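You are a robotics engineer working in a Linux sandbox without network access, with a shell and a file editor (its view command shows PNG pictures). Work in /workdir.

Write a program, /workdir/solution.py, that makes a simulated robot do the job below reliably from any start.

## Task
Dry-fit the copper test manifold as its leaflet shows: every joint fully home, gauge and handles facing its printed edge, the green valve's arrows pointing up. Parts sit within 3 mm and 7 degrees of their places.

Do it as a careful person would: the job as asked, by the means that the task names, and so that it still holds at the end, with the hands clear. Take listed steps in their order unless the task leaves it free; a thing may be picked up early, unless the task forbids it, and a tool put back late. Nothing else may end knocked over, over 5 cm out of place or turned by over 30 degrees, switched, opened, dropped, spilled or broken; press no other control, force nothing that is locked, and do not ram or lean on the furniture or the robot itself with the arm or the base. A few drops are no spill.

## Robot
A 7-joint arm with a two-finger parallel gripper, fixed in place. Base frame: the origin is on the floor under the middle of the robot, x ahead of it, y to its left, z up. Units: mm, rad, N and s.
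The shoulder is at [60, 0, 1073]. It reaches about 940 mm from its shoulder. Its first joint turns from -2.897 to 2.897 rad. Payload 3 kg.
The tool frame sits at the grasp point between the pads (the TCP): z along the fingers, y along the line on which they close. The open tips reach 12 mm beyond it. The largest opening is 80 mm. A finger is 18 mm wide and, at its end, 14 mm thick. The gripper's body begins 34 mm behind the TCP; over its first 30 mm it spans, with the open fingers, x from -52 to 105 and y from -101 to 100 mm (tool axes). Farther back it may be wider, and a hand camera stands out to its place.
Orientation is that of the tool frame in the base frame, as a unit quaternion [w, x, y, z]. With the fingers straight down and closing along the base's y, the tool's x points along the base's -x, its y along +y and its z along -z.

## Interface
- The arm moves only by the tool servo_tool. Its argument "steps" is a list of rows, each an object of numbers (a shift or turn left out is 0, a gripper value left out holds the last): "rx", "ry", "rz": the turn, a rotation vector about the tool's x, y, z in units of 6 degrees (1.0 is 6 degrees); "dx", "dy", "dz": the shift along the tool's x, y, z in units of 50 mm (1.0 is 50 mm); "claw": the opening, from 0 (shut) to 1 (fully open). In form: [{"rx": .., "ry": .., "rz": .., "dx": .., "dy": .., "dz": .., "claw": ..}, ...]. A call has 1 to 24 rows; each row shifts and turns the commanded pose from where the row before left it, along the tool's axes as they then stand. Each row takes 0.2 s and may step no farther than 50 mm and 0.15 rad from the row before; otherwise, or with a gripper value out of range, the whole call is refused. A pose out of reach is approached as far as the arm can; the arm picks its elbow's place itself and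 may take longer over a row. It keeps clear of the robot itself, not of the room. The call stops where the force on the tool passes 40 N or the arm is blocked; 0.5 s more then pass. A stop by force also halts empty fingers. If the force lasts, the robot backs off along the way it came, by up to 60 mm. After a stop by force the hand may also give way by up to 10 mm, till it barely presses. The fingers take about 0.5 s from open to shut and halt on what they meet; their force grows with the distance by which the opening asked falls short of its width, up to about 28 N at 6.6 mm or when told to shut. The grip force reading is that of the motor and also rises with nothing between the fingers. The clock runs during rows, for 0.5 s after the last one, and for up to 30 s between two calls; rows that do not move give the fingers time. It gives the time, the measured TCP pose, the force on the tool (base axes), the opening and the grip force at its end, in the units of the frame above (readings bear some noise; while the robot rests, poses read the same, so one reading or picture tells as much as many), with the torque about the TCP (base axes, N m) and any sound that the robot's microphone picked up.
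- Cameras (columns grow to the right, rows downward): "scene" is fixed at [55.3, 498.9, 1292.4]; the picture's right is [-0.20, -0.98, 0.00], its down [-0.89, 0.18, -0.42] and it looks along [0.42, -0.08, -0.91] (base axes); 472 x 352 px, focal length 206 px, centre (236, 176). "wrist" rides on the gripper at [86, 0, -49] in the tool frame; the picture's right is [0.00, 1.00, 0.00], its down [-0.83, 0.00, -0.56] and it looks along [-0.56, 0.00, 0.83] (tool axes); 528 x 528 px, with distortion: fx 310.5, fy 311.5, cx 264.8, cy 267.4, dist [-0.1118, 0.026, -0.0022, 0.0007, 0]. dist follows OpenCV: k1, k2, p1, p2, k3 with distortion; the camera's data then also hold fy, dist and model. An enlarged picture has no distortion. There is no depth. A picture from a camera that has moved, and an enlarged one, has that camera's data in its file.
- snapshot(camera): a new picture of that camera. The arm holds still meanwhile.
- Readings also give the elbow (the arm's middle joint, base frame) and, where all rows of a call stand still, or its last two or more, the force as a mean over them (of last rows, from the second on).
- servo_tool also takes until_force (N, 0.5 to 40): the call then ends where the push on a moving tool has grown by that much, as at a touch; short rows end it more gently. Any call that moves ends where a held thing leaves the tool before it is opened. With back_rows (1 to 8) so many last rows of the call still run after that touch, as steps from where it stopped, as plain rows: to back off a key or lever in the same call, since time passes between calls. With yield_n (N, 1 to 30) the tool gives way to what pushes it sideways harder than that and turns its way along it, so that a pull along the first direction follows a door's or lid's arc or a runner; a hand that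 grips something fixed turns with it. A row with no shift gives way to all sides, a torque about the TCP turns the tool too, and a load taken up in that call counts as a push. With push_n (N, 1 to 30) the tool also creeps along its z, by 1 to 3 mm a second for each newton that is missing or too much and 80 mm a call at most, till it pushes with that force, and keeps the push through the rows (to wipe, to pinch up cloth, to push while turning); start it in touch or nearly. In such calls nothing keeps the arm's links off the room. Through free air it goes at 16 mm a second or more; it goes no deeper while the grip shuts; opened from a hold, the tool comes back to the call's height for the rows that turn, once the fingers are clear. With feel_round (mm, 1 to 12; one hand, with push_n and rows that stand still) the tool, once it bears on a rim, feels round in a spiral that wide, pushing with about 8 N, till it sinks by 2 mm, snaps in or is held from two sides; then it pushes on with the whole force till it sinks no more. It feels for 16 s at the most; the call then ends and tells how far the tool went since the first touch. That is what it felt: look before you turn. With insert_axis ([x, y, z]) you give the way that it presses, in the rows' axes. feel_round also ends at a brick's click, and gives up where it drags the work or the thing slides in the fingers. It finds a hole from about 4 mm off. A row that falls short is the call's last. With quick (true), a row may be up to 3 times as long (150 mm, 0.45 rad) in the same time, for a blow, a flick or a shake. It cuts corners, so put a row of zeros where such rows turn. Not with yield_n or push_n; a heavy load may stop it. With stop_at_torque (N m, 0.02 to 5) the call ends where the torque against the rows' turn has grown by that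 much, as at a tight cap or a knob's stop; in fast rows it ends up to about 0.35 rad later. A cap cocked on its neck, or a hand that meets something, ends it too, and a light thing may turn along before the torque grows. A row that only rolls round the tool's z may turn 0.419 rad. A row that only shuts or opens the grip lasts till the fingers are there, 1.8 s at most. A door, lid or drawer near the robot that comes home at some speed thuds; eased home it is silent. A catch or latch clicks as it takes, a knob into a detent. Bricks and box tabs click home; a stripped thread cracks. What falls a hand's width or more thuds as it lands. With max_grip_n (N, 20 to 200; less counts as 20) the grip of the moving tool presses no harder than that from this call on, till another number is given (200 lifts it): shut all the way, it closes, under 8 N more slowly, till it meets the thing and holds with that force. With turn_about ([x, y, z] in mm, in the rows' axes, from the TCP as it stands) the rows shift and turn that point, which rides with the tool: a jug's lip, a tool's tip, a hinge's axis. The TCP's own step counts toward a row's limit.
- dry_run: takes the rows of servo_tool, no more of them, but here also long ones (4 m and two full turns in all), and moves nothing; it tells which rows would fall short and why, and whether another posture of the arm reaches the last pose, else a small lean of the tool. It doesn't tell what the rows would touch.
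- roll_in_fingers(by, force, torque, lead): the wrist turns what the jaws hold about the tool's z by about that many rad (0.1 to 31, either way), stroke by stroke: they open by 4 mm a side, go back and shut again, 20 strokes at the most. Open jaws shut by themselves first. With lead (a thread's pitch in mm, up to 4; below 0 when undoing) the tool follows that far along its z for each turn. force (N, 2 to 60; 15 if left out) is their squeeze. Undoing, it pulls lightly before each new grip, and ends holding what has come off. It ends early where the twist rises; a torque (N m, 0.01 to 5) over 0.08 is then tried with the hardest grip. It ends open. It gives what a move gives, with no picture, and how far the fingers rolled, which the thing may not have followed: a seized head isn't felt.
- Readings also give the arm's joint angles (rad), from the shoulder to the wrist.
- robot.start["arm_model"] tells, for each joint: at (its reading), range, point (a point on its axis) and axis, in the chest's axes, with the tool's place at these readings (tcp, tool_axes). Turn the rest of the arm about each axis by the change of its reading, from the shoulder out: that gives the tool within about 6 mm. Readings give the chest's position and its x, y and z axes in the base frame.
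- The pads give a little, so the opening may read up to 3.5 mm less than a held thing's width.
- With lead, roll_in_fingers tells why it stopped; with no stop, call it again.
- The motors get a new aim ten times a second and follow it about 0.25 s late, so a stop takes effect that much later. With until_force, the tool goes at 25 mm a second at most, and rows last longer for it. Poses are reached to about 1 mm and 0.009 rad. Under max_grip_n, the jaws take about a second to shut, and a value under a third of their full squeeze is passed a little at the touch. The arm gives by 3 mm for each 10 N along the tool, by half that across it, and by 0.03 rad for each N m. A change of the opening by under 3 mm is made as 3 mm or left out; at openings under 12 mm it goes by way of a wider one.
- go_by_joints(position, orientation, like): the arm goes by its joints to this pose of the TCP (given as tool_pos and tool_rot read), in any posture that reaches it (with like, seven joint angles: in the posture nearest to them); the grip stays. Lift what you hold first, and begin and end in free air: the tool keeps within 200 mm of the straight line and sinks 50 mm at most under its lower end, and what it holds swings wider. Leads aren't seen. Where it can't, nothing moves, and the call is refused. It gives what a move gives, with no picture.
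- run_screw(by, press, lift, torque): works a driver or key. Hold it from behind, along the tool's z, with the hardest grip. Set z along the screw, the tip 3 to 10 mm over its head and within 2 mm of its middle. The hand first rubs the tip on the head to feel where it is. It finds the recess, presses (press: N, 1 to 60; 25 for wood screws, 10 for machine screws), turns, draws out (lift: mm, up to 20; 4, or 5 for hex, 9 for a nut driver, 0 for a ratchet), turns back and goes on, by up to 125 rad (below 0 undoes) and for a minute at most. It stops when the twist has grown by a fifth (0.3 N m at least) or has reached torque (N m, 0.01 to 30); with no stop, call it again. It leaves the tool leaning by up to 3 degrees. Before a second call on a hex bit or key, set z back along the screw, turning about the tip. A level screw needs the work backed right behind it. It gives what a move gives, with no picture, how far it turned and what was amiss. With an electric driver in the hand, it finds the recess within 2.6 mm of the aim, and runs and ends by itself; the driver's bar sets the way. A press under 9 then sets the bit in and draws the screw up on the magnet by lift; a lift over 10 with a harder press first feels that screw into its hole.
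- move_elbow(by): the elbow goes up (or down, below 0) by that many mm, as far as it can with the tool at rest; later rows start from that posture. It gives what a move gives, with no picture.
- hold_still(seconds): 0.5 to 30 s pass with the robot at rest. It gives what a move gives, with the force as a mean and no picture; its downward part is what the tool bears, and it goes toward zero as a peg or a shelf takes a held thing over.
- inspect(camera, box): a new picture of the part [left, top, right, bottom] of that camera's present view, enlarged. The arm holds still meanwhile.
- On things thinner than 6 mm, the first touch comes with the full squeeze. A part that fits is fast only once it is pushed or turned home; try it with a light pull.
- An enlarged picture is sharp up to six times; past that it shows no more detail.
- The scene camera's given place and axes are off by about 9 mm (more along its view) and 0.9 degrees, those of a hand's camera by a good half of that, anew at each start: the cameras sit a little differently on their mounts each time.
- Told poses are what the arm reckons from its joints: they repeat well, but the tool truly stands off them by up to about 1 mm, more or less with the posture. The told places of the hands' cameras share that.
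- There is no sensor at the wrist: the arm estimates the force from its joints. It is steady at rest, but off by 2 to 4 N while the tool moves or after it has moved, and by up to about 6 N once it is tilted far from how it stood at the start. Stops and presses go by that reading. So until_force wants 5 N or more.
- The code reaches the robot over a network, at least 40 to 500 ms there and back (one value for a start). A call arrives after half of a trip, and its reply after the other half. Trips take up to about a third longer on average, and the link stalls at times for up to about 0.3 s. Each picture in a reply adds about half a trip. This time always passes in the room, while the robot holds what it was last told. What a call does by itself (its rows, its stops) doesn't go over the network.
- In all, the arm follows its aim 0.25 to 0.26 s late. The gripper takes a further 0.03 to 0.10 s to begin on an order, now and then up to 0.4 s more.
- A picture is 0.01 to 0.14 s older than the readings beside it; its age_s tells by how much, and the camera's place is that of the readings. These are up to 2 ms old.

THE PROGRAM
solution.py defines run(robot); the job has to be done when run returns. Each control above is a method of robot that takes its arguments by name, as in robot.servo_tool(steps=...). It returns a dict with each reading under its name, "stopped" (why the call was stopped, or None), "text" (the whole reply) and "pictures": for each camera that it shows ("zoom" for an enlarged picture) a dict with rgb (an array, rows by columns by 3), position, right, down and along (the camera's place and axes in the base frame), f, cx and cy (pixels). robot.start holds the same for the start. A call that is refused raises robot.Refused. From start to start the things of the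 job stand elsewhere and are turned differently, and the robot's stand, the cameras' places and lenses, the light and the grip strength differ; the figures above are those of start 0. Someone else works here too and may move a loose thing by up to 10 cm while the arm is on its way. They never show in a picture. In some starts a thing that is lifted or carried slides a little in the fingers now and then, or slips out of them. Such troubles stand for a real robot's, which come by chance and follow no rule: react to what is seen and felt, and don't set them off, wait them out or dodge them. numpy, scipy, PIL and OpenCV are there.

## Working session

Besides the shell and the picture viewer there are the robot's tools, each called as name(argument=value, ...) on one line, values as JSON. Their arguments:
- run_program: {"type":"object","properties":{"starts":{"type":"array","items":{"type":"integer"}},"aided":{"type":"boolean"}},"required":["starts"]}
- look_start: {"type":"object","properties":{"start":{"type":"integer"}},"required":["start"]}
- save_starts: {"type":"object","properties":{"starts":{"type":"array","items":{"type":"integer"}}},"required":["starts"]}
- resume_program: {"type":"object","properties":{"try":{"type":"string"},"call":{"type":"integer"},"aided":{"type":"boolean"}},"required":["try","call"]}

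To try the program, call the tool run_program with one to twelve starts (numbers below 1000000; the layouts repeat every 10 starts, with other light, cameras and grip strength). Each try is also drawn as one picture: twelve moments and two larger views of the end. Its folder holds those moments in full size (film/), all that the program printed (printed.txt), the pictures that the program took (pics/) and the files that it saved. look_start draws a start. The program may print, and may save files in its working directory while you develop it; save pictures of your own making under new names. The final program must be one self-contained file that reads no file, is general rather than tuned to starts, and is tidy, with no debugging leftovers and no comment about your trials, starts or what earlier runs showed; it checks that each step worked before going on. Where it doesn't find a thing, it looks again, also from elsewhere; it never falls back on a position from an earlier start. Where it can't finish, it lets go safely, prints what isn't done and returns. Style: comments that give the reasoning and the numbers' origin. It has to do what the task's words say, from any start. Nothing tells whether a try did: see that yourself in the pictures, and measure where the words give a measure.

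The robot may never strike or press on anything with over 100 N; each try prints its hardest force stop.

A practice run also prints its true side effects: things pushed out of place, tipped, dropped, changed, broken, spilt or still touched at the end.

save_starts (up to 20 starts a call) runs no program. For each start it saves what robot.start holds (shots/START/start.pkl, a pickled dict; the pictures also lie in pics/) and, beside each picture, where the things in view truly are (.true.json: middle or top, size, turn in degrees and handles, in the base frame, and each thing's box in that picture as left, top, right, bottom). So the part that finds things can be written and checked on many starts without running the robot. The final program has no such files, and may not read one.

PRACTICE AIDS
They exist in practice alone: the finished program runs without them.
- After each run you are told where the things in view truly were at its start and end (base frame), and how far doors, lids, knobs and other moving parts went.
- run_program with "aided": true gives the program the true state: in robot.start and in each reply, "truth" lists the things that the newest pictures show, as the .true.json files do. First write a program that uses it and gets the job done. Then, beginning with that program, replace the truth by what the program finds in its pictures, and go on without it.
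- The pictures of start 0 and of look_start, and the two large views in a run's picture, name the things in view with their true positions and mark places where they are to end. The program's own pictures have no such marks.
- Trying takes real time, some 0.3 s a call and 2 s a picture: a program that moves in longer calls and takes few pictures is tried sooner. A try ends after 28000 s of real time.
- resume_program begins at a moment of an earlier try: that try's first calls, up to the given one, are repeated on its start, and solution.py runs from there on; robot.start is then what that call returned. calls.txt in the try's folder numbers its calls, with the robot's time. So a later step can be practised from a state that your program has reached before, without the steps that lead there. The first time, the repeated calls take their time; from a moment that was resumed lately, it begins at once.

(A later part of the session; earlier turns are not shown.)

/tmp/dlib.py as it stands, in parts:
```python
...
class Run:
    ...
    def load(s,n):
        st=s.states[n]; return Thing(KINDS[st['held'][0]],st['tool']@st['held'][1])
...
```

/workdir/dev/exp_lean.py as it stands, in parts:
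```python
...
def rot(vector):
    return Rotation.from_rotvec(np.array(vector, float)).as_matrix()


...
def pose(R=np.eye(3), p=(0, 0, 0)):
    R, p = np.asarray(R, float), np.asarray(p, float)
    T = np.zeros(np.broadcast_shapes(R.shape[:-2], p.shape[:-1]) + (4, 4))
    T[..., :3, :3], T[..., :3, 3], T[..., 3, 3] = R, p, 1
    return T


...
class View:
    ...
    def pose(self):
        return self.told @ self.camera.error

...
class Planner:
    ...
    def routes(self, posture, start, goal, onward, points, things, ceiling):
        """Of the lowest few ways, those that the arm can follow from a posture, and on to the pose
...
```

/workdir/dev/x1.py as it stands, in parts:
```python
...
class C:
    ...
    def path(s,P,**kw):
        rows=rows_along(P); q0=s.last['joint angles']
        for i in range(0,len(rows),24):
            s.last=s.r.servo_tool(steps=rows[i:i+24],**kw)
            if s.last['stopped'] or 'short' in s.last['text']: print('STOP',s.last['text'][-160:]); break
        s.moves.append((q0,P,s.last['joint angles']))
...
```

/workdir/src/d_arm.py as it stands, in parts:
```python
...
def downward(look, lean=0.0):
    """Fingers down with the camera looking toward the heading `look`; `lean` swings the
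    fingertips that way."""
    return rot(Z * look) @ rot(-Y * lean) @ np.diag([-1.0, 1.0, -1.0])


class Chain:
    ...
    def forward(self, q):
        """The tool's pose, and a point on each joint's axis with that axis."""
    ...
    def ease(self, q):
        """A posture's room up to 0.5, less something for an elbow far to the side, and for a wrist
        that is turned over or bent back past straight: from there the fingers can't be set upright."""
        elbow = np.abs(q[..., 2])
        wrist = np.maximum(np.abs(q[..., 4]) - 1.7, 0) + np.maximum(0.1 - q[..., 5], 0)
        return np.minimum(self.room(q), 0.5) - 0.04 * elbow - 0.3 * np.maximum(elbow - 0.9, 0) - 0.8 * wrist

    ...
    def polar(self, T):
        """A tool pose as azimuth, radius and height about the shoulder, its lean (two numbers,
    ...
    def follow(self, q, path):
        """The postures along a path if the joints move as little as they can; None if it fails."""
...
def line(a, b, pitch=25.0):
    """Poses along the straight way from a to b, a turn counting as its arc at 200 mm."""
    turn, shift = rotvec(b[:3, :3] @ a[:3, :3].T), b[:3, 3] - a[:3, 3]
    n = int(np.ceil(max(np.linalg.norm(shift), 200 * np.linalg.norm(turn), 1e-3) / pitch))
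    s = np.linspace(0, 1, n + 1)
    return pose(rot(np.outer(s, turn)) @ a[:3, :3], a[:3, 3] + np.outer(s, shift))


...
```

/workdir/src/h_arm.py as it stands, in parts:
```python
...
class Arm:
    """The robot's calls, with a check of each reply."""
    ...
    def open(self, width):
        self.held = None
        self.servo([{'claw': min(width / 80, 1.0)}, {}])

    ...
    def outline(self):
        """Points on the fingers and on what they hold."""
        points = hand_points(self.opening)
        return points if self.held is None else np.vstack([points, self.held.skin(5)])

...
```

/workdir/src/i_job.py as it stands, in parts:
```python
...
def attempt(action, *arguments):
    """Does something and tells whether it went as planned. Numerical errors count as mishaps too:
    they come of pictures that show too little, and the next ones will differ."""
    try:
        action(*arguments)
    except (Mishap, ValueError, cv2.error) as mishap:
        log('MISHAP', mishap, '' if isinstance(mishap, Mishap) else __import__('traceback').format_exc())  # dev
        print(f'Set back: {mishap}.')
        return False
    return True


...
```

run_program(starts=[8450,8451,8452,8453,8454])

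```text
start 8450: the program ran to its end; ended at 1320 s after 644 calls; force stops 0; side effects: none; picture: runs/065_start8450/film.png
truly, at the start (base frame, mm): short copper riser middle [125.0, 733.0, 755.0], turned -76.0 degrees; blue ball cock middle [597.0, -49.0, 760.0], turned -141.0 degrees; short copper riser middle [140.0, 356.0, 755.0], turned 77.0 degrees; manifold gauge middle [782.0, 120.0, 770.0], turned 87.0 degrees; medium copper riser middle [293.0, 619.0, 785.0], turned -45.0 degrees; wheel valve middle [433.0, 174.0, 757.0], turned -76.0 degrees; hose tail middle [211.0, 758.0, 755.0], turned -104.0 degrees; medium copper riser middle [255.0, 658.0, 785.0], turned -45.0 degrees; check valve middle [542.0, 443.0, 759.0], turned -122.0 degrees; short copper riser middle [217.0, 445.0, 755.0], turned -137.0 degrees; return bend middle [233.0, 332.0, 763.0], turned 113.0 degrees; long copper riser middle [216.0, 697.0, 821.0], turned -45.0 degrees; short copper riser middle [136.0, 425.0, 755.0], turned -162.0 degrees; blue ball cock middle [313.0, 229.0, 760.0], turned -171.0 degrees; short copper riser middle [157.0, 601.0, 773.0], turned 0.0 degrees; air silencer middle [535.0, 234.0, 741.0], turned 6.0 degrees
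truly, at the end (base frame, mm): short copper riser middle [346.0, 516.0, 871.0], turned 31.0 degrees; blue ball cock middle [340.0, 510.0, 834.0], turned -44.0 degrees; short copper riser middle [453.0, 410.0, 894.0], turned 176.0 degrees; manifold gauge middle [345.0, 515.0, 918.0], turned -46.0 degrees; wheel valve middle [382.0, 445.0, 856.0], turned -45.0 degrees; hose tail middle [397.0, 461.0, 892.0], turned 61.0 degrees; medium copper riser middle [453.0, 410.0, 809.0], turned -94.0 degrees; check valve middle [453.0, 410.0, 858.0], turned -105.0 degrees; short copper riser middle [346.0, 516.0, 797.0], turned -151.0 degrees; return bend middle [479.0, 384.0, 934.0], turned 135.0 degrees; long copper riser middle [506.0, 357.0, 845.0], turned -90.0 degrees; short copper riser middle [558.0, 304.0, 871.0], turned 179.0 degrees; blue ball cock middle [552.0, 297.0, 834.0], turned -44.0 degrees; short copper riser middle [559.0, 304.0, 797.0], turned 5.0 degrees; air silencer middle [558.0, 303.0, 903.0], turned 1.0 degrees; pipe board middle [187.0, 590.0, 747.0], turned -45.0 degrees
The manifold is dry-fitted and checked.

start 8451: the program ran to its end; ended at 18 s after 19 calls; force stops 0; side effects: none; picture: runs/065_start8451/film.png
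truly, at the start (base frame, mm): short copper riser middle [66.0, 592.0, 738.0], turned -135.0 degrees; blue ball cock middle [266.0, 544.0, 779.0], turned 162.0 degrees; short copper riser middle [225.0, 615.0, 774.0], turned -116.0 degrees; manifold gauge middle [473.0, 483.0, 770.0], turned 178.0 degrees; medium copper riser middle [152.0, 760.0, 785.0], turned -45.0 degrees; wheel valve middle [344.0, 342.0, 757.0], turned 163.0 degrees; hose tail middle [78.0, 545.0, 755.0], turned -53.0 degrees; medium copper riser middle [113.0, 799.0, 785.0], turned -45.0 degrees; check valve middle [648.0, 296.0, 777.0], turned 132.0 degrees; short copper riser middle [237.0, 734.0, 755.0], turned 47.0 degrees; return bend middle [-56.0, 817.0, 763.0], turned 82.0 degrees; long copper riser middle [74.0, 838.0, 821.0], turned -45.0 degrees; short copper riser middle [257.0, 704.0, 755.0], turned 28.0 degrees; blue ball cock middle [539.0, 137.0, 742.0], turned 39.0 degrees; short copper riser middle [36.0, 684.0, 773.0], turned 4.0 degrees; air silencer middle [535.0, 497.0, 755.0], turned 31.0 degrees
truly, at the end (base frame, mm): short copper riser middle [66.0, 592.0, 738.0], turned -135.0 degrees; blue ball cock middle [266.0, 544.0, 779.0], turned 162.0 degrees; short copper riser middle [225.0, 615.0, 774.0], turned -116.0 degrees; manifold gauge middle [473.0, 483.0, 770.0], turned 178.0 degrees; medium copper riser middle [152.0, 760.0, 785.0], turned -45.0 degrees; wheel valve middle [344.0, 342.0, 757.0], turned 163.0 degrees; hose tail middle [78.0, 545.0, 755.0], turned -53.0 degrees; medium copper riser middle [113.0, 799.0, 785.0], turned -45.0 degrees; check valve middle [648.0, 296.0, 777.0], turned 132.0 degrees; short copper riser middle [237.0, 734.0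, 755.0], turned 47.0 degrees; return bend middle [-56.0, 817.0, 763.0], turned 82.0 degrees; long copper riser middle [74.0, 838.0, 821.0], turned -45.0 degrees; short copper riser middle [257.0, 704.0, 755.0], turned 28.0 degrees; blue ball cock middle [539.0, 137.0, 742.0], turned 39.0 degrees; short copper riser middle [36.0, 684.0, 773.0], turned 4.0 degrees; air silencer middle [535.0, 497.0, 755.0], turned 31.0 degrees
Set back: the arm fell short of a pose.
Set back: the arm fell short of a pose.
Set back: the arm fell short of a pose.
Stopped, since the bench could not be surveyed.
Set back: the arm fell short of a pose.
Not done: the short riser over socket 1, the short riser over socket 5, the medium riser over socket 2, the medium riser over socket 3, the long riser over socket 4, the ball cock over socket 1, the ball cock over socket 5, the wheel valve over socket 2, the check valve over socket 3, the short riser over socket 1, the short riser over socket 5, the hose tail over socket 2, the short riser over socket 3, the silencer over socket 5, the gauge over socket 1, the return bend over socket 3 and 4.

start 8452: the program ran to its end; ended at 1073 s after 515 calls; force stops 0; side effects: none; picture: runs/065_start8452/film.png
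truly, at the start (base frame, mm): short copper riser middle [392.0, 9.0, 755.0], turned -14.0 degrees; blue ball cock middle [632.0, -172.0, 760.0], turned 94.0 degrees; short copper riser middle [686.0, 300.0, 755.0], turned -128.0 degrees; manifold gauge middle [420.0, -317.0, 788.0], turned -22.0 degrees; medium copper riser middle [606.0, 325.0, 785.0], turned -90.0 degrees; wheel valve middle [383.0, -408.0, 757.0], turned -88.0 degrees; hose tail middle [588.0, 20.0, 774.0], turned -98.0 degrees; medium copper riser middle [606.0, 380.0, 785.0], turned -90.0 degrees; check valve middle [381.0, -203.0, 759.0], turned -118.0 degrees; short copper riser middle [573.0, 473.0, 755.0], turned -72.0 degrees; return bend middle [455.0, 132.0, 763.0], turned -106.0 degrees; long copper riser middle [607.0, 435.0, 821.0], turned -90.0 degrees; short copper riser middle [640.0, 263.0, 755.0], turned -31.0 degrees; blue ball cock middle [692.0, -332.0, 760.0], turned 57.0 degrees; short copper riser middle [520.0, 403.0, 773.0], turned 77.0 degrees; air silencer middle [539.0, -257.0, 773.0], turned 93.0 degrees
truly, at the end (base frame, mm): blue ball cock middle [550.0, 170.0, 834.0], turned -90.0 degrees; short copper riser middle [558.0, 170.0, 871.0], turned 12.0 degrees; manifold gauge middle [420.0, -317.0, 788.0], turned -22.0 degrees; medium copper riser middle [559.0, 95.0, 810.0], turned -61.0 degrees; wheel valve middle [535.0, 95.0, 856.0], turned -90.0 degrees; hose tail middle [557.0, 95.0, 892.0], turned -180.0 degrees; medium copper riser middle [560.0, 20.0, 809.0], turned -171.0 degrees; check valve middle [560.0, 20.0, 858.0], turned 58.0 degrees; short copper riser middle [825.0, 669.0, 738.0], turned -143.0 degrees; return bend middle [420.0, 170.0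, 763.0], turned -158.0 degrees; long copper riser middle [560.0, -55.0, 845.0], turned -167.0 degrees; short copper riser middle [560.0, 170.0, 797.0], turned -76.0 degrees; blue ball cock middle [550.0, -130.0, 834.0], turned -89.0 degrees; short copper riser middle [558.0, -129.0, 871.0], turned 8.0 degrees; air silencer middle [539.0, -257.0, 773.0], turned 93.0 degrees; pipe board middle [511.0, 381.0, 747.0], turned -90.0 degrees
Set back: the hose tail slipped out of the fingers.
Set back: the short riser slipped out of the fingers.
Set back: the camera cannot get a look at the short riser.
Set back: the camera cannot get a look at the short riser.
Set back: the camera cannot get a look at the short riser.
Set back: the camera cannot get a look at the short riser.
Set back: the camera cannot get a look at the short riser.
Set back: the camera cannot get a look at the short riser.
Set back: the camera cannot get a look at the short riser.
Set back: the camera cannot get a look at the short riser.
Set back: the camera cannot get a look at the short riser.
Set back: the camera cannot get a look at the short riser.
Set back: the camera cannot get a look at the short riser.
Set back: the camera cannot get a look at the short riser.
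Set back: the camera cannot get a look at the short riser.
Set back: the camera cannot get a look at the short riser.
Set back: the camera cannot get a look at the short riser.
Set back: the camera cannot get a look at the short riser.
Set back: the camera cannot get a look at the short riser.
Set back: the camera cannot get a look at the short riser.
Set back: the camera cannot get a look at the short riser.
Set back: the camera cannot get a look at the short riser.
Set back: the camera cannot get a look at the short riser.
Set back: the camera cannot get a look at the short riser.
Set back: the camera cannot get a look at the short riser.
Set back: the camera cannot get a look at the short riser.
Stopped, since the short riser over socket 3 could not be fitted.
Not done: the short riser over socket 3, the silencer over socket 5, the gauge over socket 1, the return bend over socket 3 and 4.

start 8453: the program ran to its end; ended at 1640 s after 771 calls; force stops 0; side effects: none; picture: runs/065_start8453/film.png
truly, at the start (base frame, mm): short copper riser middle [667.0, 527.0, 755.0], turned 35.0 degrees; blue ball cock middle [464.0, 106.0, 760.0], turned 128.0 degrees; short copper riser middle [516.0, 585.0, 755.0], turned -134.0 degrees; manifold gauge middle [677.0, -32.0, 770.0], turned 105.0 degrees; medium copper riser middle [646.0, 422.0, 785.0], turned -79.0 degrees; wheel valve middle [637.0, -114.0, 765.0], turned -62.0 degrees; hose tail middle [428.0, 573.0, 740.0], turned 17.0 degrees; medium copper riser middle [636.0, 476.0, 785.0], turned -79.0 degrees; check valve middle [608.0, -256.0, 759.0], turned -3.0 degrees; short copper riser middle [381.0, 298.0, 755.0], turned 74.0 degrees; return bend middle [559.0, 140.0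, 774.0], turned 70.0 degrees; long copper riser middle [626.0, 531.0, 821.0], turned -79.0 degrees; short copper riser middle [680.0, 284.0, 755.0], turned -157.0 degrees; blue ball cock middle [732.0, -247.0, 760.0], turned 17.0 degrees; short copper riser middle [680.0, 582.0, 755.0], turned -34.0 degrees; air silencer middle [650.0, 117.0, 774.0], turned 85.0 degrees
truly, at the end (base frame, mm): short copper riser middle [609.0, 20.0, 871.0], turned 133.0 degrees; blue ball cock middle [601.0, 320.0, 834.0], turned -90.0 degrees; short copper riser middle [610.0, 20.0, 797.0], turned 106.0 degrees; manifold gauge middle [609.0, 320.0, 918.0], turned -90.0 degrees; medium copper riser middle [609.0, 245.0, 810.0], turned 141.0 degrees; wheel valve middle [585.0, 245.0, 856.0], turned -91.0 degrees; hose tail middle [607.0, 245.0, 892.0], turned -46.0 degrees; medium copper riser middle [610.0, 170.0, 809.0], turned -124.0 degrees; check valve middle [610.0, 170.0, 858.0], turned -143.0 degrees; short copper riser middle [610.0, 320.0, 871.0], turned -16.0 degrees; return bend middle [610.0, 133.0, 934.0], turned 90.0 degrees; long copper riser middle [610.0, 95.0, 845.0], turned -62.0 degrees; short copper riser middle [610.0, 320.0, 797.0], turned -122.0 degrees; blue ball cock middle [601.0, 20.0, 834.0], turned -90.0 degrees; short copper riser middle [610.0, 170.0, 894.0], turned -80.0 degrees; air silencer middle [609.0, 20.0, 903.0], turned 43.0 degrees
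Set back: the check valve slipped out of the fingers.
Set back: the check valve slipped out of the fingers.
The manifold is dry-fitted and checked.

start 8454: the program ran to its end; ended at 1156 s after 616 calls; force stops 0; side effects: none; picture: runs/065_start8454/film.png
truly, at the start (base frame, mm): short copper riser middle [302.0, 476.0, 755.0], turned -7.0 degrees; blue ball cock middle [558.0, 29.0, 760.0], turned -57.0 degrees; manifold gauge middle [510.0, 99.0, 788.0], turned 86.0 degrees; medium copper riser middle [244.0, 718.0, 785.0], turned -38.0 degrees; wheel valve middle [670.0, 144.0, 748.0], turned -107.0 degrees; hose tail middle [279.0, 698.0, 755.0], turned 115.0 degrees; medium copper riser middle [201.0, 752.0, 785.0], turned -38.0 degrees; check valve middle [339.0, 335.0, 759.0], turned 99.0 degrees; return bend middle [194.0, 494.0, 763.0], turned 107.0 degrees; long copper riser middle [157.0, 785.0, 821.0], turned -38.0 degrees; short copper riser middle [288.0, 546.0, 774.0], turned 147.0 degrees; blue ball cock middle [391.0, 189.0, 760.0], turned 37.0 degrees; air silencer middle [583.0, 456.0, 755.0], turned 118.0 degrees; manifold leaflet middle [451.0, 744.0, 863.0], turned -50.0 degrees; pipe board middle [143.0, 677.0, 747.0], turned -38.0 degrees
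truly, at the end (base frame, mm): short copper riser middle [276.0, 587.0, 797.0], turned 5.0 degrees; blue ball cock middle [481.0, 368.0, 834.0], turned -46.0 degrees; short copper riser middle [275.0, 587.0, 871.0], turned 50.0 degrees; manifold gauge middle [275.0, 587.0, 918.0], turned -45.0 degrees; medium copper riser middle [328.0, 533.0, 810.0], turned -153.0 degrees; wheel valve middle [311.0, 516.0, 856.0], turned -45.0 degrees; hose tail middle [327.0, 532.0, 892.0], turned 155.0 degrees; medium copper riser middle [382.0, 481.0, 809.0], turned -20.0 degrees; check valve middle [382.0, 481.0, 858.0], turned -138.0 degrees; short copper riser middle [487.0, 374.0, 871.0], turned 112.0 degrees; return bend middle [408.0, 454.0, 934.0], turned 135.0 degrees; long copper riser middle [435.0, 428.0, 845.0], turned -44.0 degrees; short copper riser middle [488.0, 375.0, 797.0], turned 86.0 degrees; blue ball cock middle [269.0, 581.0, 834.0], turned -45.0 degrees; short copper riser middle [382.0, 481.0, 894.0], turned -95.0 degrees; air silencer middle [486.0, 374.0, 903.0], turned 166.0 degrees
The manifold is dry-fitted and checked.
```

```bash
cd /workdir; cat runs/065_start8451/calls.txt | paste - - - - ; ls runs/065_start8451/pics; cat src/d_arm.py
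```

```text
1 0.8 s servo_tool	2 2.1 s servo_tool	3 2.2 s inspect	4 3.6 s servo_tool
5 3.7 s inspect	6 5.8 s servo_tool	7 6.5 s servo_tool	8 8.2 s servo_tool
9 8.2 s inspect	10 9.6 s servo_tool	11 9.7 s inspect	12 10.5 s servo_tool
13 11.3 s servo_tool	14 12.5 s servo_tool	15 12.6 s inspect	16 13.8 s servo_tool
17 13.8 s inspect	18 15.6 s servo_tool	19 18.0 s servo_tool	
000_scene.json
000_scene.png
000_wrist.json
000_wrist.png
003_zoom.json
003_zoom.png
005_zoom.json
005_zoom.png
010_zoom.json
010_zoom.png
012_zoom.json
012_zoom.png
017_zoom.json
017_zoom.png
019_zoom.json
019_zoom.png


# ----------------------------------------------------------------------------- arm

def downward(look, lean=0.0):
    """Fingers down with the camera looking toward the heading `look`; `lean` swings the
    fingertips that way."""
    return rot(Z * look) @ rot(-Y * lean) @ np.diag([-1.0, 1.0, -1.0])


class Chain:
    """The arm's kinematics from the model that the robot reports, for many postures at once."""

    def __init__(self, start):
        model = start['arm_model']
        chest = pose(np.array(start['chest axes']).T, start['chest position'])
        self.at = np.array(model['at'])
        self.low, self.high = np.array(model['range']).T
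        self.low[3] = max(self.low[3], 0.5)     # the controller never straightens the elbow further
        self.points = apply(chest, model['point'])
        self.axes = unit(np.array(model['axis']) @ chest[:3, :3].T)
        self.tool = chest @ pose(Rotation.from_matrix(np.array(model['tool_axes']).T).as_matrix(),
                                 model['tcp'])
        self.shoulder = self.points[0]
        self.bones = np.linalg.norm(self.points[[0, 5]] - self.points[3], axis=1)
        self.wrist = apply(inverse(self.tool), self.points[5])

    def forward(self, q):
        """The tool's pose, and a point on each joint's axis with that axis."""
        T, points, axes = np.tile(np.eye(4), (len(q), 1, 1)), [], []
        for point, axis, turn in zip(self.points, self.axes, (q - self.at).T):
            points.append(T[:, :3, :3] @ point + T[:, :3, 3])
            axes.append(T[:, :3, :3] @ axis)
            R = rot(np.outer(turn, axis))
            T = T @ pose(R, point - R @ point)
        return T @ self.tool, np.stack(points, 1), np.stack(axes, 1)

    def room(self, q):
        """How far the nearest joint is from its end. The elbow's last 0.2 rad add only 5 mm of
        reach, less than the model may be off, so they don't count."""
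        return np.minimum(q - self.low - 0.2 * (np.arange(7) == 3), self.high - q).min(-1)

    def most_room(self, places, fingers):
        """The elbow's room at best, with the TCP at these places and the fingers in these directions.
        The wrist may be anywhere on a circle round the hand."""
        offset = places + self.wrist[2] * fingers - self.shoulder
        along = np.sum(offset * fingers, -1)
        aside = np.sqrt(np.maximum(np.sum(offset ** 2, -1) - along ** 2, 0)) - np.hypot(*self.wrist[:2])
        bend = np.arccos(np.clip((along ** 2 + aside ** 2 - self.bones @ self.bones) / (2 * self.bones.prod()), -1, 1))
        return bend - 0.23      # the arm is straight at 0.47

    def solve(self, q, goals, rounds, tidy=0.0):
        """Damped least squares from q toward the goals. With `tidy` the spare freedom keeps the
        elbow up and the joints off their ends. Gives the postures and what is left over (mm,
        a turn counting as its arc at 300 mm)."""
        for i in range(rounds + 1):
            T, points, axes = self.forward(q)
            miss = np.hstack([goals[:, :3, 3] - T[:, :3, 3],
                              300 * rotvec(goals[:, :3, :3] @ np.swapaxes(T[:, :3, :3], 1, 2))])
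            left = np.linalg.norm(miss, axis=1)
            if i == rounds:
                return q, left
            Jt = np.concatenate([np.cross(axes, T[:, None, :3, 3] - points), 300 * axes], 2)
            J = np.swapaxes(Jt, 1, 2)
            undo = Jt @ np.linalg.inv(J @ Jt + np.eye(6) * (25 + 0.02 * left[:, None, None] ** 2))
            wish = np.maximum(self.low + 0.6 - q, 0) - np.maximum(q - self.high + 0.6, 0)
            wish[:, 2] -= 0.4 * q[:, 2]
            wish *= tidy * (i < rounds - 3)
            step = wish + (undo @ (miss[..., None] - J @ wish[..., None]))[..., 0]
            q = np.clip(q + step / np.maximum(np.abs(step).max(1, keepdims=True) / 0.5, 1), self.low, self.high)

    def ease(self, q):
        """A posture's room up to 0.5, less something for an elbow far to the side, and for a wrist
        that is turned over or bent back past straight: from there the fingers can't be set upright."""
        elbow = np.abs(q[..., 2])
        wrist = np.maximum(np.abs(q[..., 4]) - 1.7, 0) + np.maximum(0.1 - q[..., 5], 0)
        return np.minimum(self.room(q), 0.5) - 0.04 * elbow - 0.3 * np.maximum(elbow - 0.9, 0) - 0.8 * wrist

    def postures(self, goals):
        """Three elbow-up postures for each tool pose, the easiest first, and their ease, which
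        is -1 where the pose is out of reach."""
        q = np.tile([0, 0.3, 0, 2.0, 0, 0.8, 0], (len(goals), 3, 1))
        q[..., 0] = heading((goals[:, :3, 3] - 200 * goals[:, :3, 2] - self.shoulder).T)[:, None]
        q[..., 4] = 0, 1.2, -1.2
        q[..., 6] = np.clip(-self.roll(goals)[:, None] - 0.7 * q[..., 4], self.low[6], self.high[6])
        q, left = self.solve(q.reshape(-1, 7), goals.repeat(3, 0), 22, tidy=0.6)
        ease = np.where((left < 1) & (self.room(q) > 0.08), self.ease(q), -1)
        order = np.argsort(-ease.reshape(-1, 3), 1) + 3 * np.arange(len(goals))[:, None]
        return q[order], ease[order]

    def stages(self, a, b):
        """Five postures on the way from a to b, with the elbow opened as far as it takes to keep the
        tool from sagging. The wrist bends by as much, so that the fingers keep their direction."""
        q = np.linspace(a, b, 7)[:, None] + np.outer(np.arange(0, 0.9, 0.03), [0, 0, 0, -1, 0, 1, 0])
        heights = self.forward(q.reshape(-1, 7))[0][:, 2, 3].reshape(7, -1)
        return q[range(7), np.minimum(heights, heights[[0, -1], 0].min()).argmax(1)][1:-1]

    def polar(self, T):
        """A tool pose as azimuth, radius and height about the shoulder, its lean (two numbers,
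        along and across the radius) and its roll. The roll is wrapped opposite the middle of the
        last joint's range, so that going straight between such numbers never winds the wrist up."""
        offset = T[..., :3, 3] - self.shoulder
        azimuth = np.arctan2(offset[..., 1], offset[..., 0])
        R = rot(-azimuth[..., None] * Z) @ T[..., :3, :3]
        lean = unit(np.cross(-Z, R[..., 2])) * angle_between(-Z, R[..., 2])[..., None]
        upright = rot(-lean) @ R
        middle = -(self.low[6] + self.high[6]) / 2
        roll = middle + wrap(np.arctan2(-upright[..., 1, 0], -upright[..., 0, 0]) - middle)
        return np.stack([azimuth, np.hypot(offset[..., 0], offset[..., 1]), T[..., 2, 3],
                         lean[..., 0], lean[..., 1], roll], -1)

    def roll(self, T):
        return self.polar(T)[..., 5]

    def cartesian(self, numbers):
        azimuth, radius, height, u, v, roll = numbers.T
        R = (rot(np.outer(azimuth, Z)) @ rot(np.column_stack([u, v, 0 * u])) @ rot(np.outer(roll, Z))
             @ downward(0))
        return pose(R, np.column_stack([self.shoulder[0] + radius * np.cos(azimuth),
                                        self.shoulder[1] + radius * np.sin(azimuth), height]))

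    def arc(self, a, b, pitch=25.0):
        """Poses from a to b, going round the robot rather than past it."""
        a, b = self.polar(a), self.polar(b)
        span = np.abs(b - a) * [max(a[1], b[1]), 1, 1, 200, 200, 200]
        n = int(np.ceil(max(np.linalg.norm(span[:3]), np.linalg.norm(span[3:]), 1) / pitch))
        return self.cartesian(a + np.outer(np.linspace(0, 1, n + 1), b - a))

    def follow(self, q, path):
        """The postures along a path if the joints move as little as they can; None if it fails."""
        postures, q = [], np.array([q], float)
        for goal in path:
            q, left = self.solve(q, goal[None], 3)
            if left[0] > 3:
                return None
            postures.append(q[0])
        return np.array(postures)


def line(a, b, pitch=25.0):
    """Poses along the straight way from a to b, a turn counting as its arc at 200 mm."""
    turn, shift = rotvec(b[:3, :3] @ a[:3, :3].T), b[:3, 3] - a[:3, 3]
    n = int(np.ceil(max(np.linalg.norm(shift), 200 * np.linalg.norm(turn), 1e-3) / pitch))
    s = np.linspace(0, 1, n + 1)
    return pose(rot(np.outer(s, turn)) @ a[:3, :3], a[:3, 3] + np.outer(s, shift))


def backward(legs):
    return [leg[::-1] for leg in legs[::-1]]


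def rows_along(path):
    """servo_tool's rows from pose to pose: shifts in units of 50 mm, turns in units of 6 degrees.
    Steps are split so that none passes a row's limit of 0.15 rad."""
    path = np.concatenate([path[:1]] + [line(a, b, 29)[1:] for a, b in zip(path, path[1:])])
    steps = inverse(path[:-1]) @ path[1:]
    values = np.hstack([steps[:, :3, 3] / 50, rotvec(steps[:, :3, :3]) / np.radians(6)])
    return [dict(zip(('dx', 'dy', 'dz', 'rx', 'ry', 'rz'), map(float, row))) for row in values]
```

save_starts(starts=[8451])

```text
shots/8451: start.pkl, pics/000_scene.true.json, pics/000_wrist.true.json
```

View /workdir/runs/065_start8452/film.png

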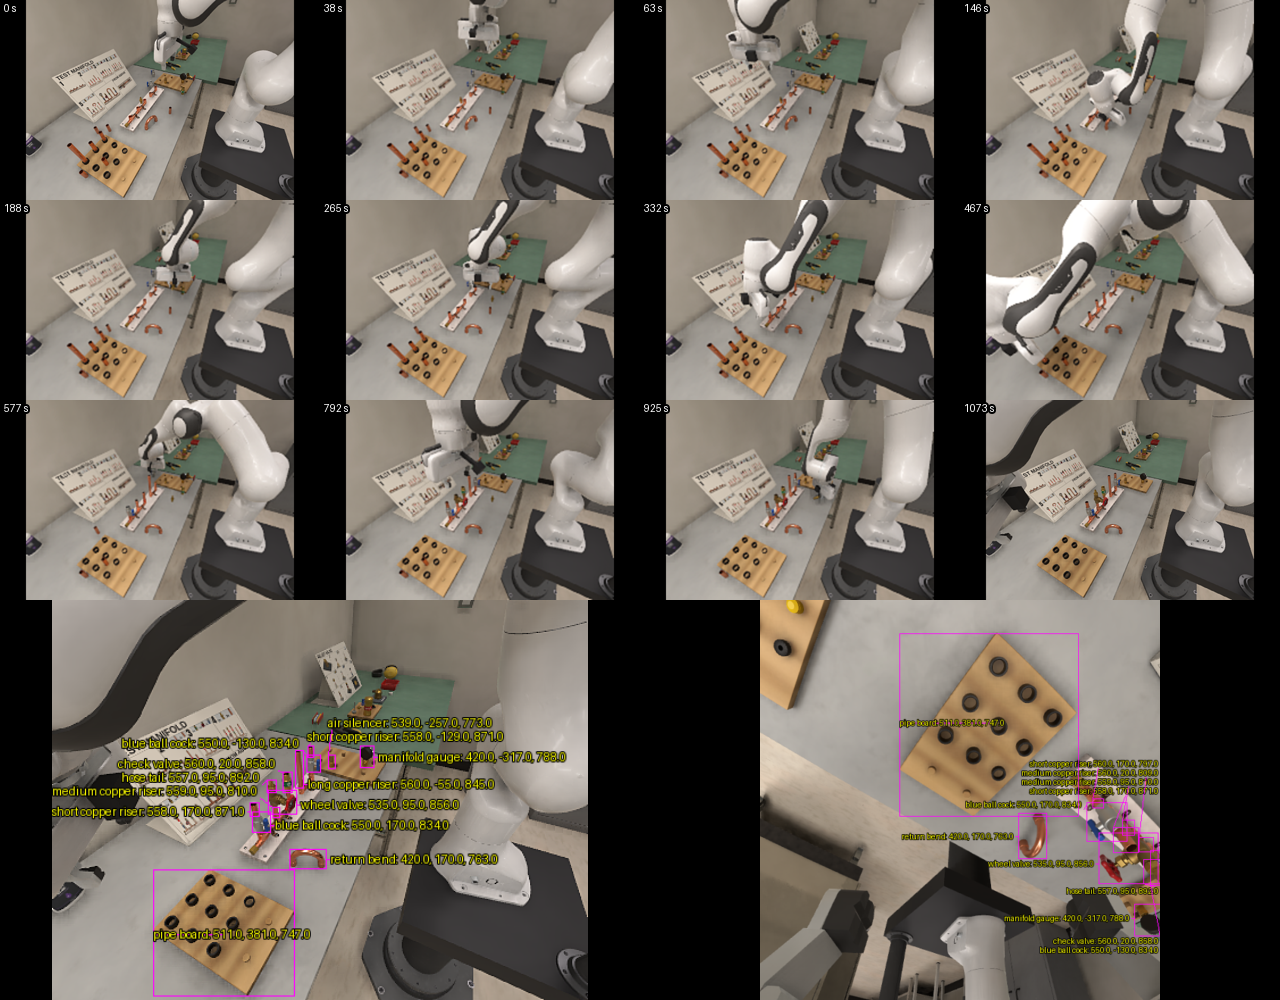

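```bash
cd /workdir && cat > dev/k14.py <<'E'
import json,glob,os,sys
run,a,b=sys.argv[1],int(sys.argv[2]),int(sys.argv[3])
fs=sorted(glob.glob(f'/workdir/runs/{run}/pics/*.json'),key=lambda s:int(os.path.basename(s).split('_')[0]))
fs=iter([f for f in fs if not os.path.basename(f).startswith('000')])
for l in open(f'/workdir/runs/{run}/calls.txt'):
    c=l.split()
    if not c[0].isdigit(): continue
    f=next(fs) if c[3] in('inspect','snapshot') else None
    if a<=int(c[0])<=b:
        if f: d=json.load(open(f)); print(c[0],c[1],os.path.basename(f)[:-5], [round(x) for x in d['position']], [round(x,2) for x in d['along']])
        else: print(c[0],c[1],end='; ')
E
python dev/k14.py 065_start8452 470 515
python - <<'E'
import pickle,glob,numpy as np
s=pickle.load(open('/workdir/shots/8451/start.pkl','rb'))
print(s['tool_pos'],s['tool_rot'],s['joint angles'],s['chest position'],s['arm_model']['range'])
for f in sorted(glob.glob('/workdir/shots/*/start.pkl')+glob.glob('/workdir/runs/*/start.pkl'))[::4]:
    s=pickle.load(open(f,'rb')); print(f.split('/')[-2],s['tool_pos'],s['joint angles'],s['chest position'][2])
E
```

```text
470 967.6; 471 969.1; 472 971.1; 473 972.8; 474 973.9; 475 975.7; 476 980.1; 477 980.3 527_zoom [647, 95, 991] [-0.57, -0.0, -0.82]
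478 982.0; 479 982.1 529_zoom [645, 94, 976] [-0.57, -0.01, -0.82]
480 983.7; 481 984.6; 482 988.1; 483 989.0; 484 990.2; 485 992.1; 486 993.4; 487 996.4; 488 996.5 538_zoom [597, -112, 988] [-0.17, 0.89, -0.42]
489 1001.7; 490 1001.8 540_zoom [390, 151, 1039] [0.72, -0.25, -0.64]
491 1007.2; 492 1007.4 542_zoom [391, 529, 903] [0.75, -0.23, -0.62]
493 1013.0; 494 1015.9; 495 1016.0 545_zoom [634, 528, 980] [-0.25, -0.23, -0.94]
496 1021.9; 497 1022.0 547_zoom [554, 389, 893] [0.12, 0.54, -0.83]
498 1023.7; 499 1025.2; 500 1027.2; 501 1028.9; 502 1030.1; 503 1032.0; 504 1035.0; 505 1035.1 556_wrist [505, 252, 1087] [0.17, 0.55, -0.82]
506 1036.7; 507 1040.3; 508 1041.9; 509 1042.1 560_wrist [418, 641, 1088] [0.39, -0.42, -0.82]
510 1047.8; 511 1049.6; 512 1049.8 563_wrist [729, 303, 1088] [-0.39, 0.42, -0.82]
513 1053.1; 514 1053.2 565_wrist [683, 573, 1131] [-0.28, -0.25, -0.93]
515 1073.1; [-125.0, 356.9, 1100.1] [0.0, -0.001, 1.0, 0.0] [0.96, -0.815, 0.899, 2.428, 0.623, 1.346, 1.511] [0.0, -0.0, 1073.1] [[-2.86234, 2.86234], [-1.72788, 1.72788], [-2.86234, 2.86234], [0.10472, 3.03687], [-2.86234, 2.86234], [-0.57596, 3.12414], [-3.64774, 2.07694]]
010_start13 [341.0, 444.1, 1098.0] [1.002, -0.086, 0.005, 2.1, 0.0, 1.127, 1.007] 1073.1
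011_start14 [157.7, 527.1, 1013.5] [1.377, 0.031, 0.01, 2.187, 0.0, 0.925, 1.388] 1073.0
012_start28 [398.3, 99.0, 1086.9] [0.278, -0.63, 0.005, 2.625, 0.005, 1.145, 0.281] 1073.0
013_start24 [383.0, 298.1, 1089.0] [0.719, -0.34, 0.024, 2.386, 0.009, 1.096, 0.738] 1073.2
014_start24 [383.0, 298.1, 1089.0] [0.719, -0.34, 0.024, 2.386, 0.009, 1.096, 0.738] 1073.2
015_start25 [254.6, 446.5, 1063.8] [1.143, -0.171, 0.016, 2.285, 0.002, 1.028, 1.157] 1073.1
015_start54 [173.0, 497.8, 1065.9] [1.332, -0.103, 0.016, 2.204, 0.002, 1.04, 1.344] 1073.0
016_start25 [254.6, 446.5, 1063.8] [1.143, -0.171, 0.016, 2.285, 0.002, 1.028, 1.157] 1073.1
021_start60 [244.6, 462.6, 1093.0] [1.182, -0.164, 0.01, 2.199, -0.002, 1.108, 1.189] 1072.9
021_start68 [197.2, 346.2, 1028.6] [1.171, -0.492, 0.023, 2.679, 0.014, 0.955, 1.183] 1073.0
024_start64 [454.6, 285.7, 1005.9] [0.627, -0.098, 0.0, 2.363, 0.0, 0.876, 0.627] 1073.1
024_start69 [401.0, 32.7, 1064.0] [0.103, -0.646, -0.007, 2.697, -0.005, 1.089, 0.099] 1073.0
027_start73 [415.9, -93.8, 1013.2] [-0.244, -0.483, -0.012, 2.716, -0.007, 0.908, -0.251] 1073.0
027_start81 [-93.8, 426.3, 1052.5] [1.384, -0.298, 0.51, 2.405, 0.171, 1.007, 1.784] 1073.0
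028_start78 [484.5, 19.7, 1025.7] [0.033, -0.312, 0.012, 2.532, 0.005, 0.923, 0.042] 1072.9
029_start80 [453.7, 282.2, 1098.1] [0.609, -0.208, 0.012, 2.231, 0.003, 1.122, 0.623] 1073.1
033_start94 [382.4, 388.9, 996.8] [0.852, -0.033, 0.026, 2.313, 0.002, 0.862, 0.876] 1073.0
034_start105 [174.9, 414.5, 1080.8] [1.279, -0.363, 0.019, 2.429, 0.007, 1.075, 1.293] 1073.1
035_start112 [448.0, -162.5, 1069.4] [-0.086, -0.398, -0.291, 2.475, -0.131, 1.054, -0.29] 1073.0
035_start118 [319.1, 460.0, 1076.1] [1.035, -0.061, 0.023, 2.129, 0.002, 1.073, 1.056] 1072.9
037_start124 [372.5, 417.5, 1026.7] [0.918, -0.026, 0.01, 2.222, 0.0, 0.948, 0.929] 1072.8
038_start126 [-80.7, 402.6, 1006.4] [1.461, -0.307, 0.443, 2.552, 0.169, 0.878, 1.777] 1073.1
040_start132 [342.0, 323.8, 1089.6] [0.93, -0.374, -0.072, 2.416, -0.028, 1.1, 0.88] 1072.8
042_start131 [125.9, 517.2, 1044.0] [1.384, -0.049, 0.059, 2.201, 0.003, 0.99, 1.442] 1072.8
043_start138 [382.8, 393.8, 1075.8] [0.871, -0.117, 0.014, 2.192, 0.002, 1.066, 0.885] 1073.2
044_start142 [384.6, -295.8, 1090.3] [0.122, -0.49, -0.775, 2.37, -0.368, 1.162, -0.438] 1073.1
048_start3313 [423.6, 236.7, 1073.0] [0.545, -0.344, 0.031, 2.431, 0.012, 1.054, 0.569] 1073.0
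064_start7343 [383.2, 297.6, 1069.8] [0.731, -0.325, 0.012, 2.423, 0.007, 1.042, 0.745] 1073.0
11 [-65.3, 405.6, 1035.9] [1.436, -0.361, 0.421, 2.517, 0.178, 0.963, 1.731] 1072.9
15 [372.2, 311.3, 1028.5] [0.773, -0.267, 0.01, 2.482, 0.003, 0.929, 0.782] 1073.2
19 [481.2, -137.9, 1058.2] [-0.031, -0.309, -0.272, 2.429, -0.096, 1.014, -0.241] 1072.9
5 [83.0, 431.7, 1048.1] [1.169, -0.339, 0.333, 2.475, 0.131, 0.991, 1.415] 1073.1
8 [427.4, 217.4, 1075.7] [0.527, -0.368, 0.007, 2.447, 0.003, 1.063, 0.532] 1073.1
```

```bash
cd /workdir && cat > solution.py <<'E'
def run(robot):
    print(robot.start.get('text', '')[:1500])
E
cd dev && cat > k15.py <<'E'
from dlib import *
s=pickle.load(open('/workdir/shots/8451/start.pkl','rb'))
class R: start=s
arm=Arm(R); ch=arm.chain
print(ch.polar(arm.tool), ch.shoulder)
goal=pose(downward(np.radians(60),-0.15), ch.shoulder+rot(Z*np.radians(60))@(430,0,10))
print(ch.polar(goal))
for legs,q in arm.planner.routes(s['joint angles'],arm.tool,goal,goal,arm.outline(),[],arm.headroom):
    print([len(l) for l in legs],q,ch.ease(q)); print(ch.follow(s['joint angles'],np.concatenate(legs))[::3]); break
E
python k15.py
```

```text
[   2.05  401.98 1100.1     0.     -0.     -2.05] [  60.      0.02 1073.1 ]
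[   1.05  430.   1083.1    -0.      0.15    0.  ]
[19] [ 0.66 -0.29  0.36  2.31  0.1   1.26 -0.09] 0.48562664274525724
[[ 0.96 -0.81  0.9   2.43  0.62  1.35  1.51]
 [ 0.89 -0.69  0.85  2.42  0.51  1.29  1.26]
 [ 0.83 -0.58  0.77  2.4   0.41  1.26  1.01]
 [ 0.78 -0.49  0.68  2.38  0.31  1.24  0.76]
 [ 0.74 -0.41  0.58  2.36  0.22  1.24  0.49]
 [ 0.7  -0.35  0.47  2.34  0.15  1.25  0.21]
 [ 0.66 -0.29  0.36  2.31  0.1   1.26 -0.09]]
```

resume_program(try="065_start8451", call=6)

```text
start 8451: the program ran to its end; ended at 6 s after 0 calls; force stops 0; side effects: none; picture: runs/067_start8451/film.png
truly, at the start (base frame, mm): short copper riser middle [66.0, 592.0, 738.0], turned -135.0 degrees; blue ball cock middle [266.0, 544.0, 779.0], turned 162.0 degrees; short copper riser middle [225.0, 615.0, 774.0], turned -116.0 degrees; manifold gauge middle [473.0, 483.0, 770.0], turned 178.0 degrees; medium copper riser middle [152.0, 760.0, 785.0], turned -45.0 degrees; wheel valve middle [344.0, 342.0, 757.0], turned 163.0 degrees; hose tail middle [78.0, 545.0, 755.0], turned -53.0 degrees; medium copper riser middle [113.0, 799.0, 785.0], turned -45.0 degrees; check valve middle [648.0, 296.0, 777.0], turned 132.0 degrees; short copper riser middle [237.0, 734.0, 755.0], turned 47.0 degrees; return bend middle [-56.0, 817.0, 763.0], turned 82.0 degrees; long copper riser middle [74.0, 838.0, 821.0], turned -45.0 degrees; short copper riser middle [257.0, 704.0, 755.0], turned 28.0 degrees; blue ball cock middle [539.0, 137.0, 742.0], turned 39.0 degrees; short copper riser middle [36.0, 684.0, 773.0], turned 4.0 degrees; air silencer middle [535.0, 497.0, 755.0], turned 31.0 degrees
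truly, at the end (base frame, mm): short copper riser middle [66.0, 592.0, 738.0], turned -135.0 degrees; blue ball cock middle [266.0, 544.0, 779.0], turned 162.0 degrees; short copper riser middle [225.0, 615.0, 774.0], turned -116.0 degrees; manifold gauge middle [473.0, 483.0, 770.0], turned 178.0 degrees; medium copper riser middle [152.0, 760.0, 785.0], turned -45.0 degrees; wheel valve middle [344.0, 342.0, 757.0], turned 163.0 degrees; hose tail middle [78.0, 545.0, 755.0], turned -53.0 degrees; medium copper riser middle [113.0, 799.0, 785.0], turned -45.0 degrees; check valve middle [648.0, 296.0, 777.0], turned 132.0 degrees; short copper riser middle [237.0, 734.0, 755.0], turned 47.0 degrees; return bend middle [-56.0, 817.0, 763.0], turned 82.0 degrees; long copper riser middle [74.0, 838.0, 821.0], turned -45.0 degrees; short copper riser middle [257.0, 704.0, 755.0], turned 28.0 degrees; blue ball cock middle [539.0, 137.0, 742.0], turned 39.0 degrees; short copper riser middle [36.0, 684.0, 773.0], turned 4.0 degrees; air silencer middle [535.0, 497.0, 755.0], turned 31.0 degrees
t: 5.8
tool_pos: [-75.0, 382.3, 1098.6]
tool_rot: [0.001, -0.072, 0.997, -0.011]
force: [-0.4, -0.1, 2.0]
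wrist_torque: [0.12, -0.12, -0.09]
grip_width: 79.9
grip_force: 0.1
joint angles: [0.419, -1.267, 1.03, 2.351, 0.96, 1.726, 0.935]
elbow: [-233.0, -53.1, 1207.8]
out of reach, approached as far as the arm can: row 3 (row 3: the arm would meet the robot's body; short by 11.0 mm and 0.035 rad)
joints allow a turn about the tool's z of: [1.222, 0.0]
chest position: [0.0, -0.0, 1073.1]
chest axes: [[1.0, -0.0001, 0.0], [0.0001, 1.0, 0.0], [0.0, 0.0, 1.0]]
```

resume_program(try="065_start8451", call=19)

```text
start 8451: the program ran to its end; ended at 18 s after 0 calls; force stops 0; side effects: none; picture: runs/068_start8451/film.png
truly, at the start (base frame, mm): short copper riser middle [66.0, 592.0, 738.0], turned -135.0 degrees; blue ball cock middle [266.0, 544.0, 779.0], turned 162.0 degrees; short copper riser middle [225.0, 615.0, 774.0], turned -116.0 degrees; manifold gauge middle [473.0, 483.0, 770.0], turned 178.0 degrees; medium copper riser middle [152.0, 760.0, 785.0], turned -45.0 degrees; wheel valve middle [344.0, 342.0, 757.0], turned 163.0 degrees; hose tail middle [78.0, 545.0, 755.0], turned -53.0 degrees; medium copper riser middle [113.0, 799.0, 785.0], turned -45.0 degrees; check valve middle [648.0, 296.0, 777.0], turned 132.0 degrees; short copper riser middle [237.0, 734.0, 755.0], turned 47.0 degrees; return bend middle [-56.0, 817.0, 763.0], turned 82.0 degrees; long copper riser middle [74.0, 838.0, 821.0], turned -45.0 degrees; short copper riser middle [257.0, 704.0, 755.0], turned 28.0 degrees; blue ball cock middle [539.0, 137.0, 742.0], turned 39.0 degrees; short copper riser middle [36.0, 684.0, 773.0], turned 4.0 degrees; air silencer middle [535.0, 497.0, 755.0], turned 31.0 degrees
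truly, at the end (base frame, mm): short copper riser middle [66.0, 592.0, 738.0], turned -135.0 degrees; blue ball cock middle [266.0, 544.0, 779.0], turned 162.0 degrees; short copper riser middle [225.0, 615.0, 774.0], turned -116.0 degrees; manifold gauge middle [473.0, 483.0, 770.0], turned 178.0 degrees; medium copper riser middle [152.0, 760.0, 785.0], turned -45.0 degrees; wheel valve middle [344.0, 342.0, 757.0], turned 163.0 degrees; hose tail middle [78.0, 545.0, 755.0], turned -53.0 degrees; medium copper riser middle [113.0, 799.0, 785.0], turned -45.0 degrees; check valve middle [648.0, 296.0, 777.0], turned 132.0 degrees; short copper riser middle [237.0, 734.0, 755.0], turned 47.0 degrees; return bend middle [-56.0, 817.0, 763.0], turned 82.0 degrees; long copper riser middle [74.0, 838.0, 821.0], turned -45.0 degrees; short copper riser middle [257.0, 704.0, 755.0], turned 28.0 degrees; blue ball cock middle [539.0, 137.0, 742.0], turned 39.0 degrees; short copper riser middle [36.0, 684.0, 773.0], turned 4.0 degrees; air silencer middle [535.0, 497.0, 755.0], turned 31.0 degrees
t: 18.0
tool_pos: [-55.9, 401.7, 1078.4]
tool_rot: [-0.001, -0.456, 0.89, -0.002]
force: [0.2, -0.2, 3.0]
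wrist_torque: [0.09, -0.18, -0.1]
grip_width: 79.9
grip_force: 0.1
joint angles: [0.077, -1.721, 0.983, 2.323, 1.255, 2.101, -0.093]
elbow: [-264.0, 43.9, 1070.8]
out of reach, approached as far as the arm can: row 7 (row 7: the arm would meet the robot's body; short by 2.0 mm and 0.052 rad)
joints allow a turn about the tool's z of: [2.094, 0.0]
chest position: [0.0, -0.0, 1073.1]
chest axes: [[1.0, 0.0, 0.0], [0.0, 1.0, 0.0], [0.0, 0.0, 1.0]]
```

```bash
cd /workdir && cp dev/bak/final_065.py solution.py
```

```text
(no output)
```

```bash
cd /workdir && python - <<'E'
import cv2,glob,numpy as np
f=sorted(glob.glob('runs/065_start8451/film/*.png'))
ims=[cv2.imread(f[i]) for i in (0,-1)]
print(len(f),ims[0].shape)
cv2.imwrite('view/a.png',np.hstack(ims))
E
grep -l "robot's body" runs/*/log.txt | head; grep -h "robot's body" runs/*/log.txt | cut -c1-260 | head -8; cat runs/065_start8451/pics/000_scene.json | head -c 400
```

```text
12 (400, 640, 3)
{"position": [219.7, 646.4, 1451.8], "right": [-0.9966, 0.0827, 0.0], "down": [0.0793, 0.9555, -0.2842], "along": [-0.0235, -0.2832, -0.9588], "f": 182.4, "cx": 236.0, "cy": 176.0, "age_s": 0.049}
```

View /workdir/view/a.png

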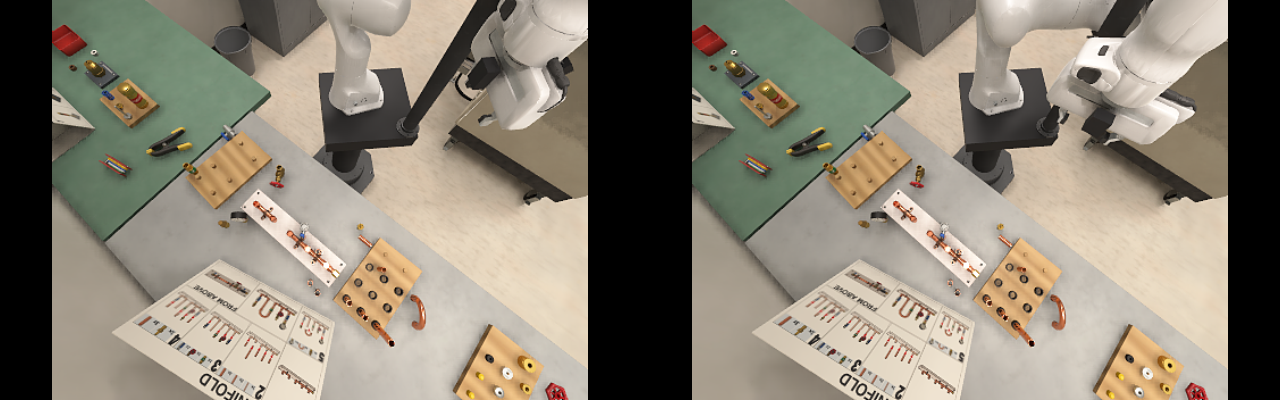

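```bash
cd /workdir/dev && cat > k15.py <<'E'
from dlib import *
s=pickle.load(open('/workdir/shots/8451/start.pkl','rb'))
class R: start=s
arm=Arm(R); ch=arm.chain
for q in (s['joint angles'],[0.419,-1.267,1.03,2.351,0.96,1.726,0.935],[0.077,-1.721,0.983,2.323,1.255,2.101,-0.093]):
    T,p,a=ch.forward(np.array([q])); print(p[0].round()[[0,2,3,4,5,6]].tolist(),T[0,:3,3])
p=s['pictures']['scene']; im=cv2.resize(p['rgb'][:,:,::-1],None,fx=2,fy=2)
def uv(P):
    d=np.array(P)-p['position']; z=d@p['along']; return (int(2*(p['cx']+p['f']*(d@p['right'])/z)),int(2*(p['cy']+p['f']*(d@p['down'])/z)))
T,pp,a=ch.forward(np.array([s['joint angles']]))
for u,v in zip(pp[0],pp[0][1:]): cv2.line(im,uv(u),uv(v),(0,0,255),2)
for x in (-200,-100,0,100):
    for y in (-100,0,100,200):
        cv2.circle(im,uv((x,y,740)),2,(0,255,255),-1)
cv2.putText(im,'-200,200',uv((-200,200,740)),0,0.4,(0,255,255))
cv2.imwrite('/workdir/view/a.png',im)
print([k for k in s if k!='pictures']); print(s['text'][:1500])
E
python k15.py
```

```text
[[60.0, 0.0, 1073.0], [-72.0, -188.0, 1290.0], [-105.0, -123.0, 1327.0], [-130.0, 269.0, 1307.0], [-130.0, 269.0, 1307.0], [-125.0, 357.0, 1200.0]] [-125.27  356.9  1100.3 ]
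[[60.0, 0.0, 1073.0], [-215.0, -123.0, 1168.0], [-233.0, -53.0, 1208.0], [-117.0, 309.0, 1307.0], [-117.0, 309.0, 1307.0], [-76.0, 385.0, 1199.0]] [ -75.25  382.65 1099.12]
[[60.0, 0.0, 1073.0], [-251.0, -24.0, 1026.0], [-264.0, 44.0, 1071.0], [-114.0, 336.0, 1286.0], [-114.0, 336.0, 1286.0], [-56.0, 402.0, 1179.0]] [ -56.17  401.91 1078.64]
['stopped', 'text', 't', 'tool_pos', 'tool_rot', 'force', 'wrist_torque', 'grip_width', 'grip_force', 'joint angles', 'elbow', 'chest position', 'chest axes', 'arm_model']
t: 0.0
tool_pos: [-125.0, 356.9, 1100.1]
tool_rot: [0.0, -0.001, 1.0, 0.0]
force: [0.0, 0.0, 0.0]
wrist_torque: [0.0, 0.0, 0.0]
grip_width: 79.9
grip_force: 0.1
joint angles: [0.96, -0.815, 0.899, 2.428, 0.623, 1.346, 1.511]
elbow: [-104.0, -121.9, 1327.1]
chest position: [0.0, -0.0, 1073.1]
chest axes: [[1.0, 0.0004, 0.0], [-0.0004, 1.0, 0.0], [0.0, 0.0, 1.0]]
```

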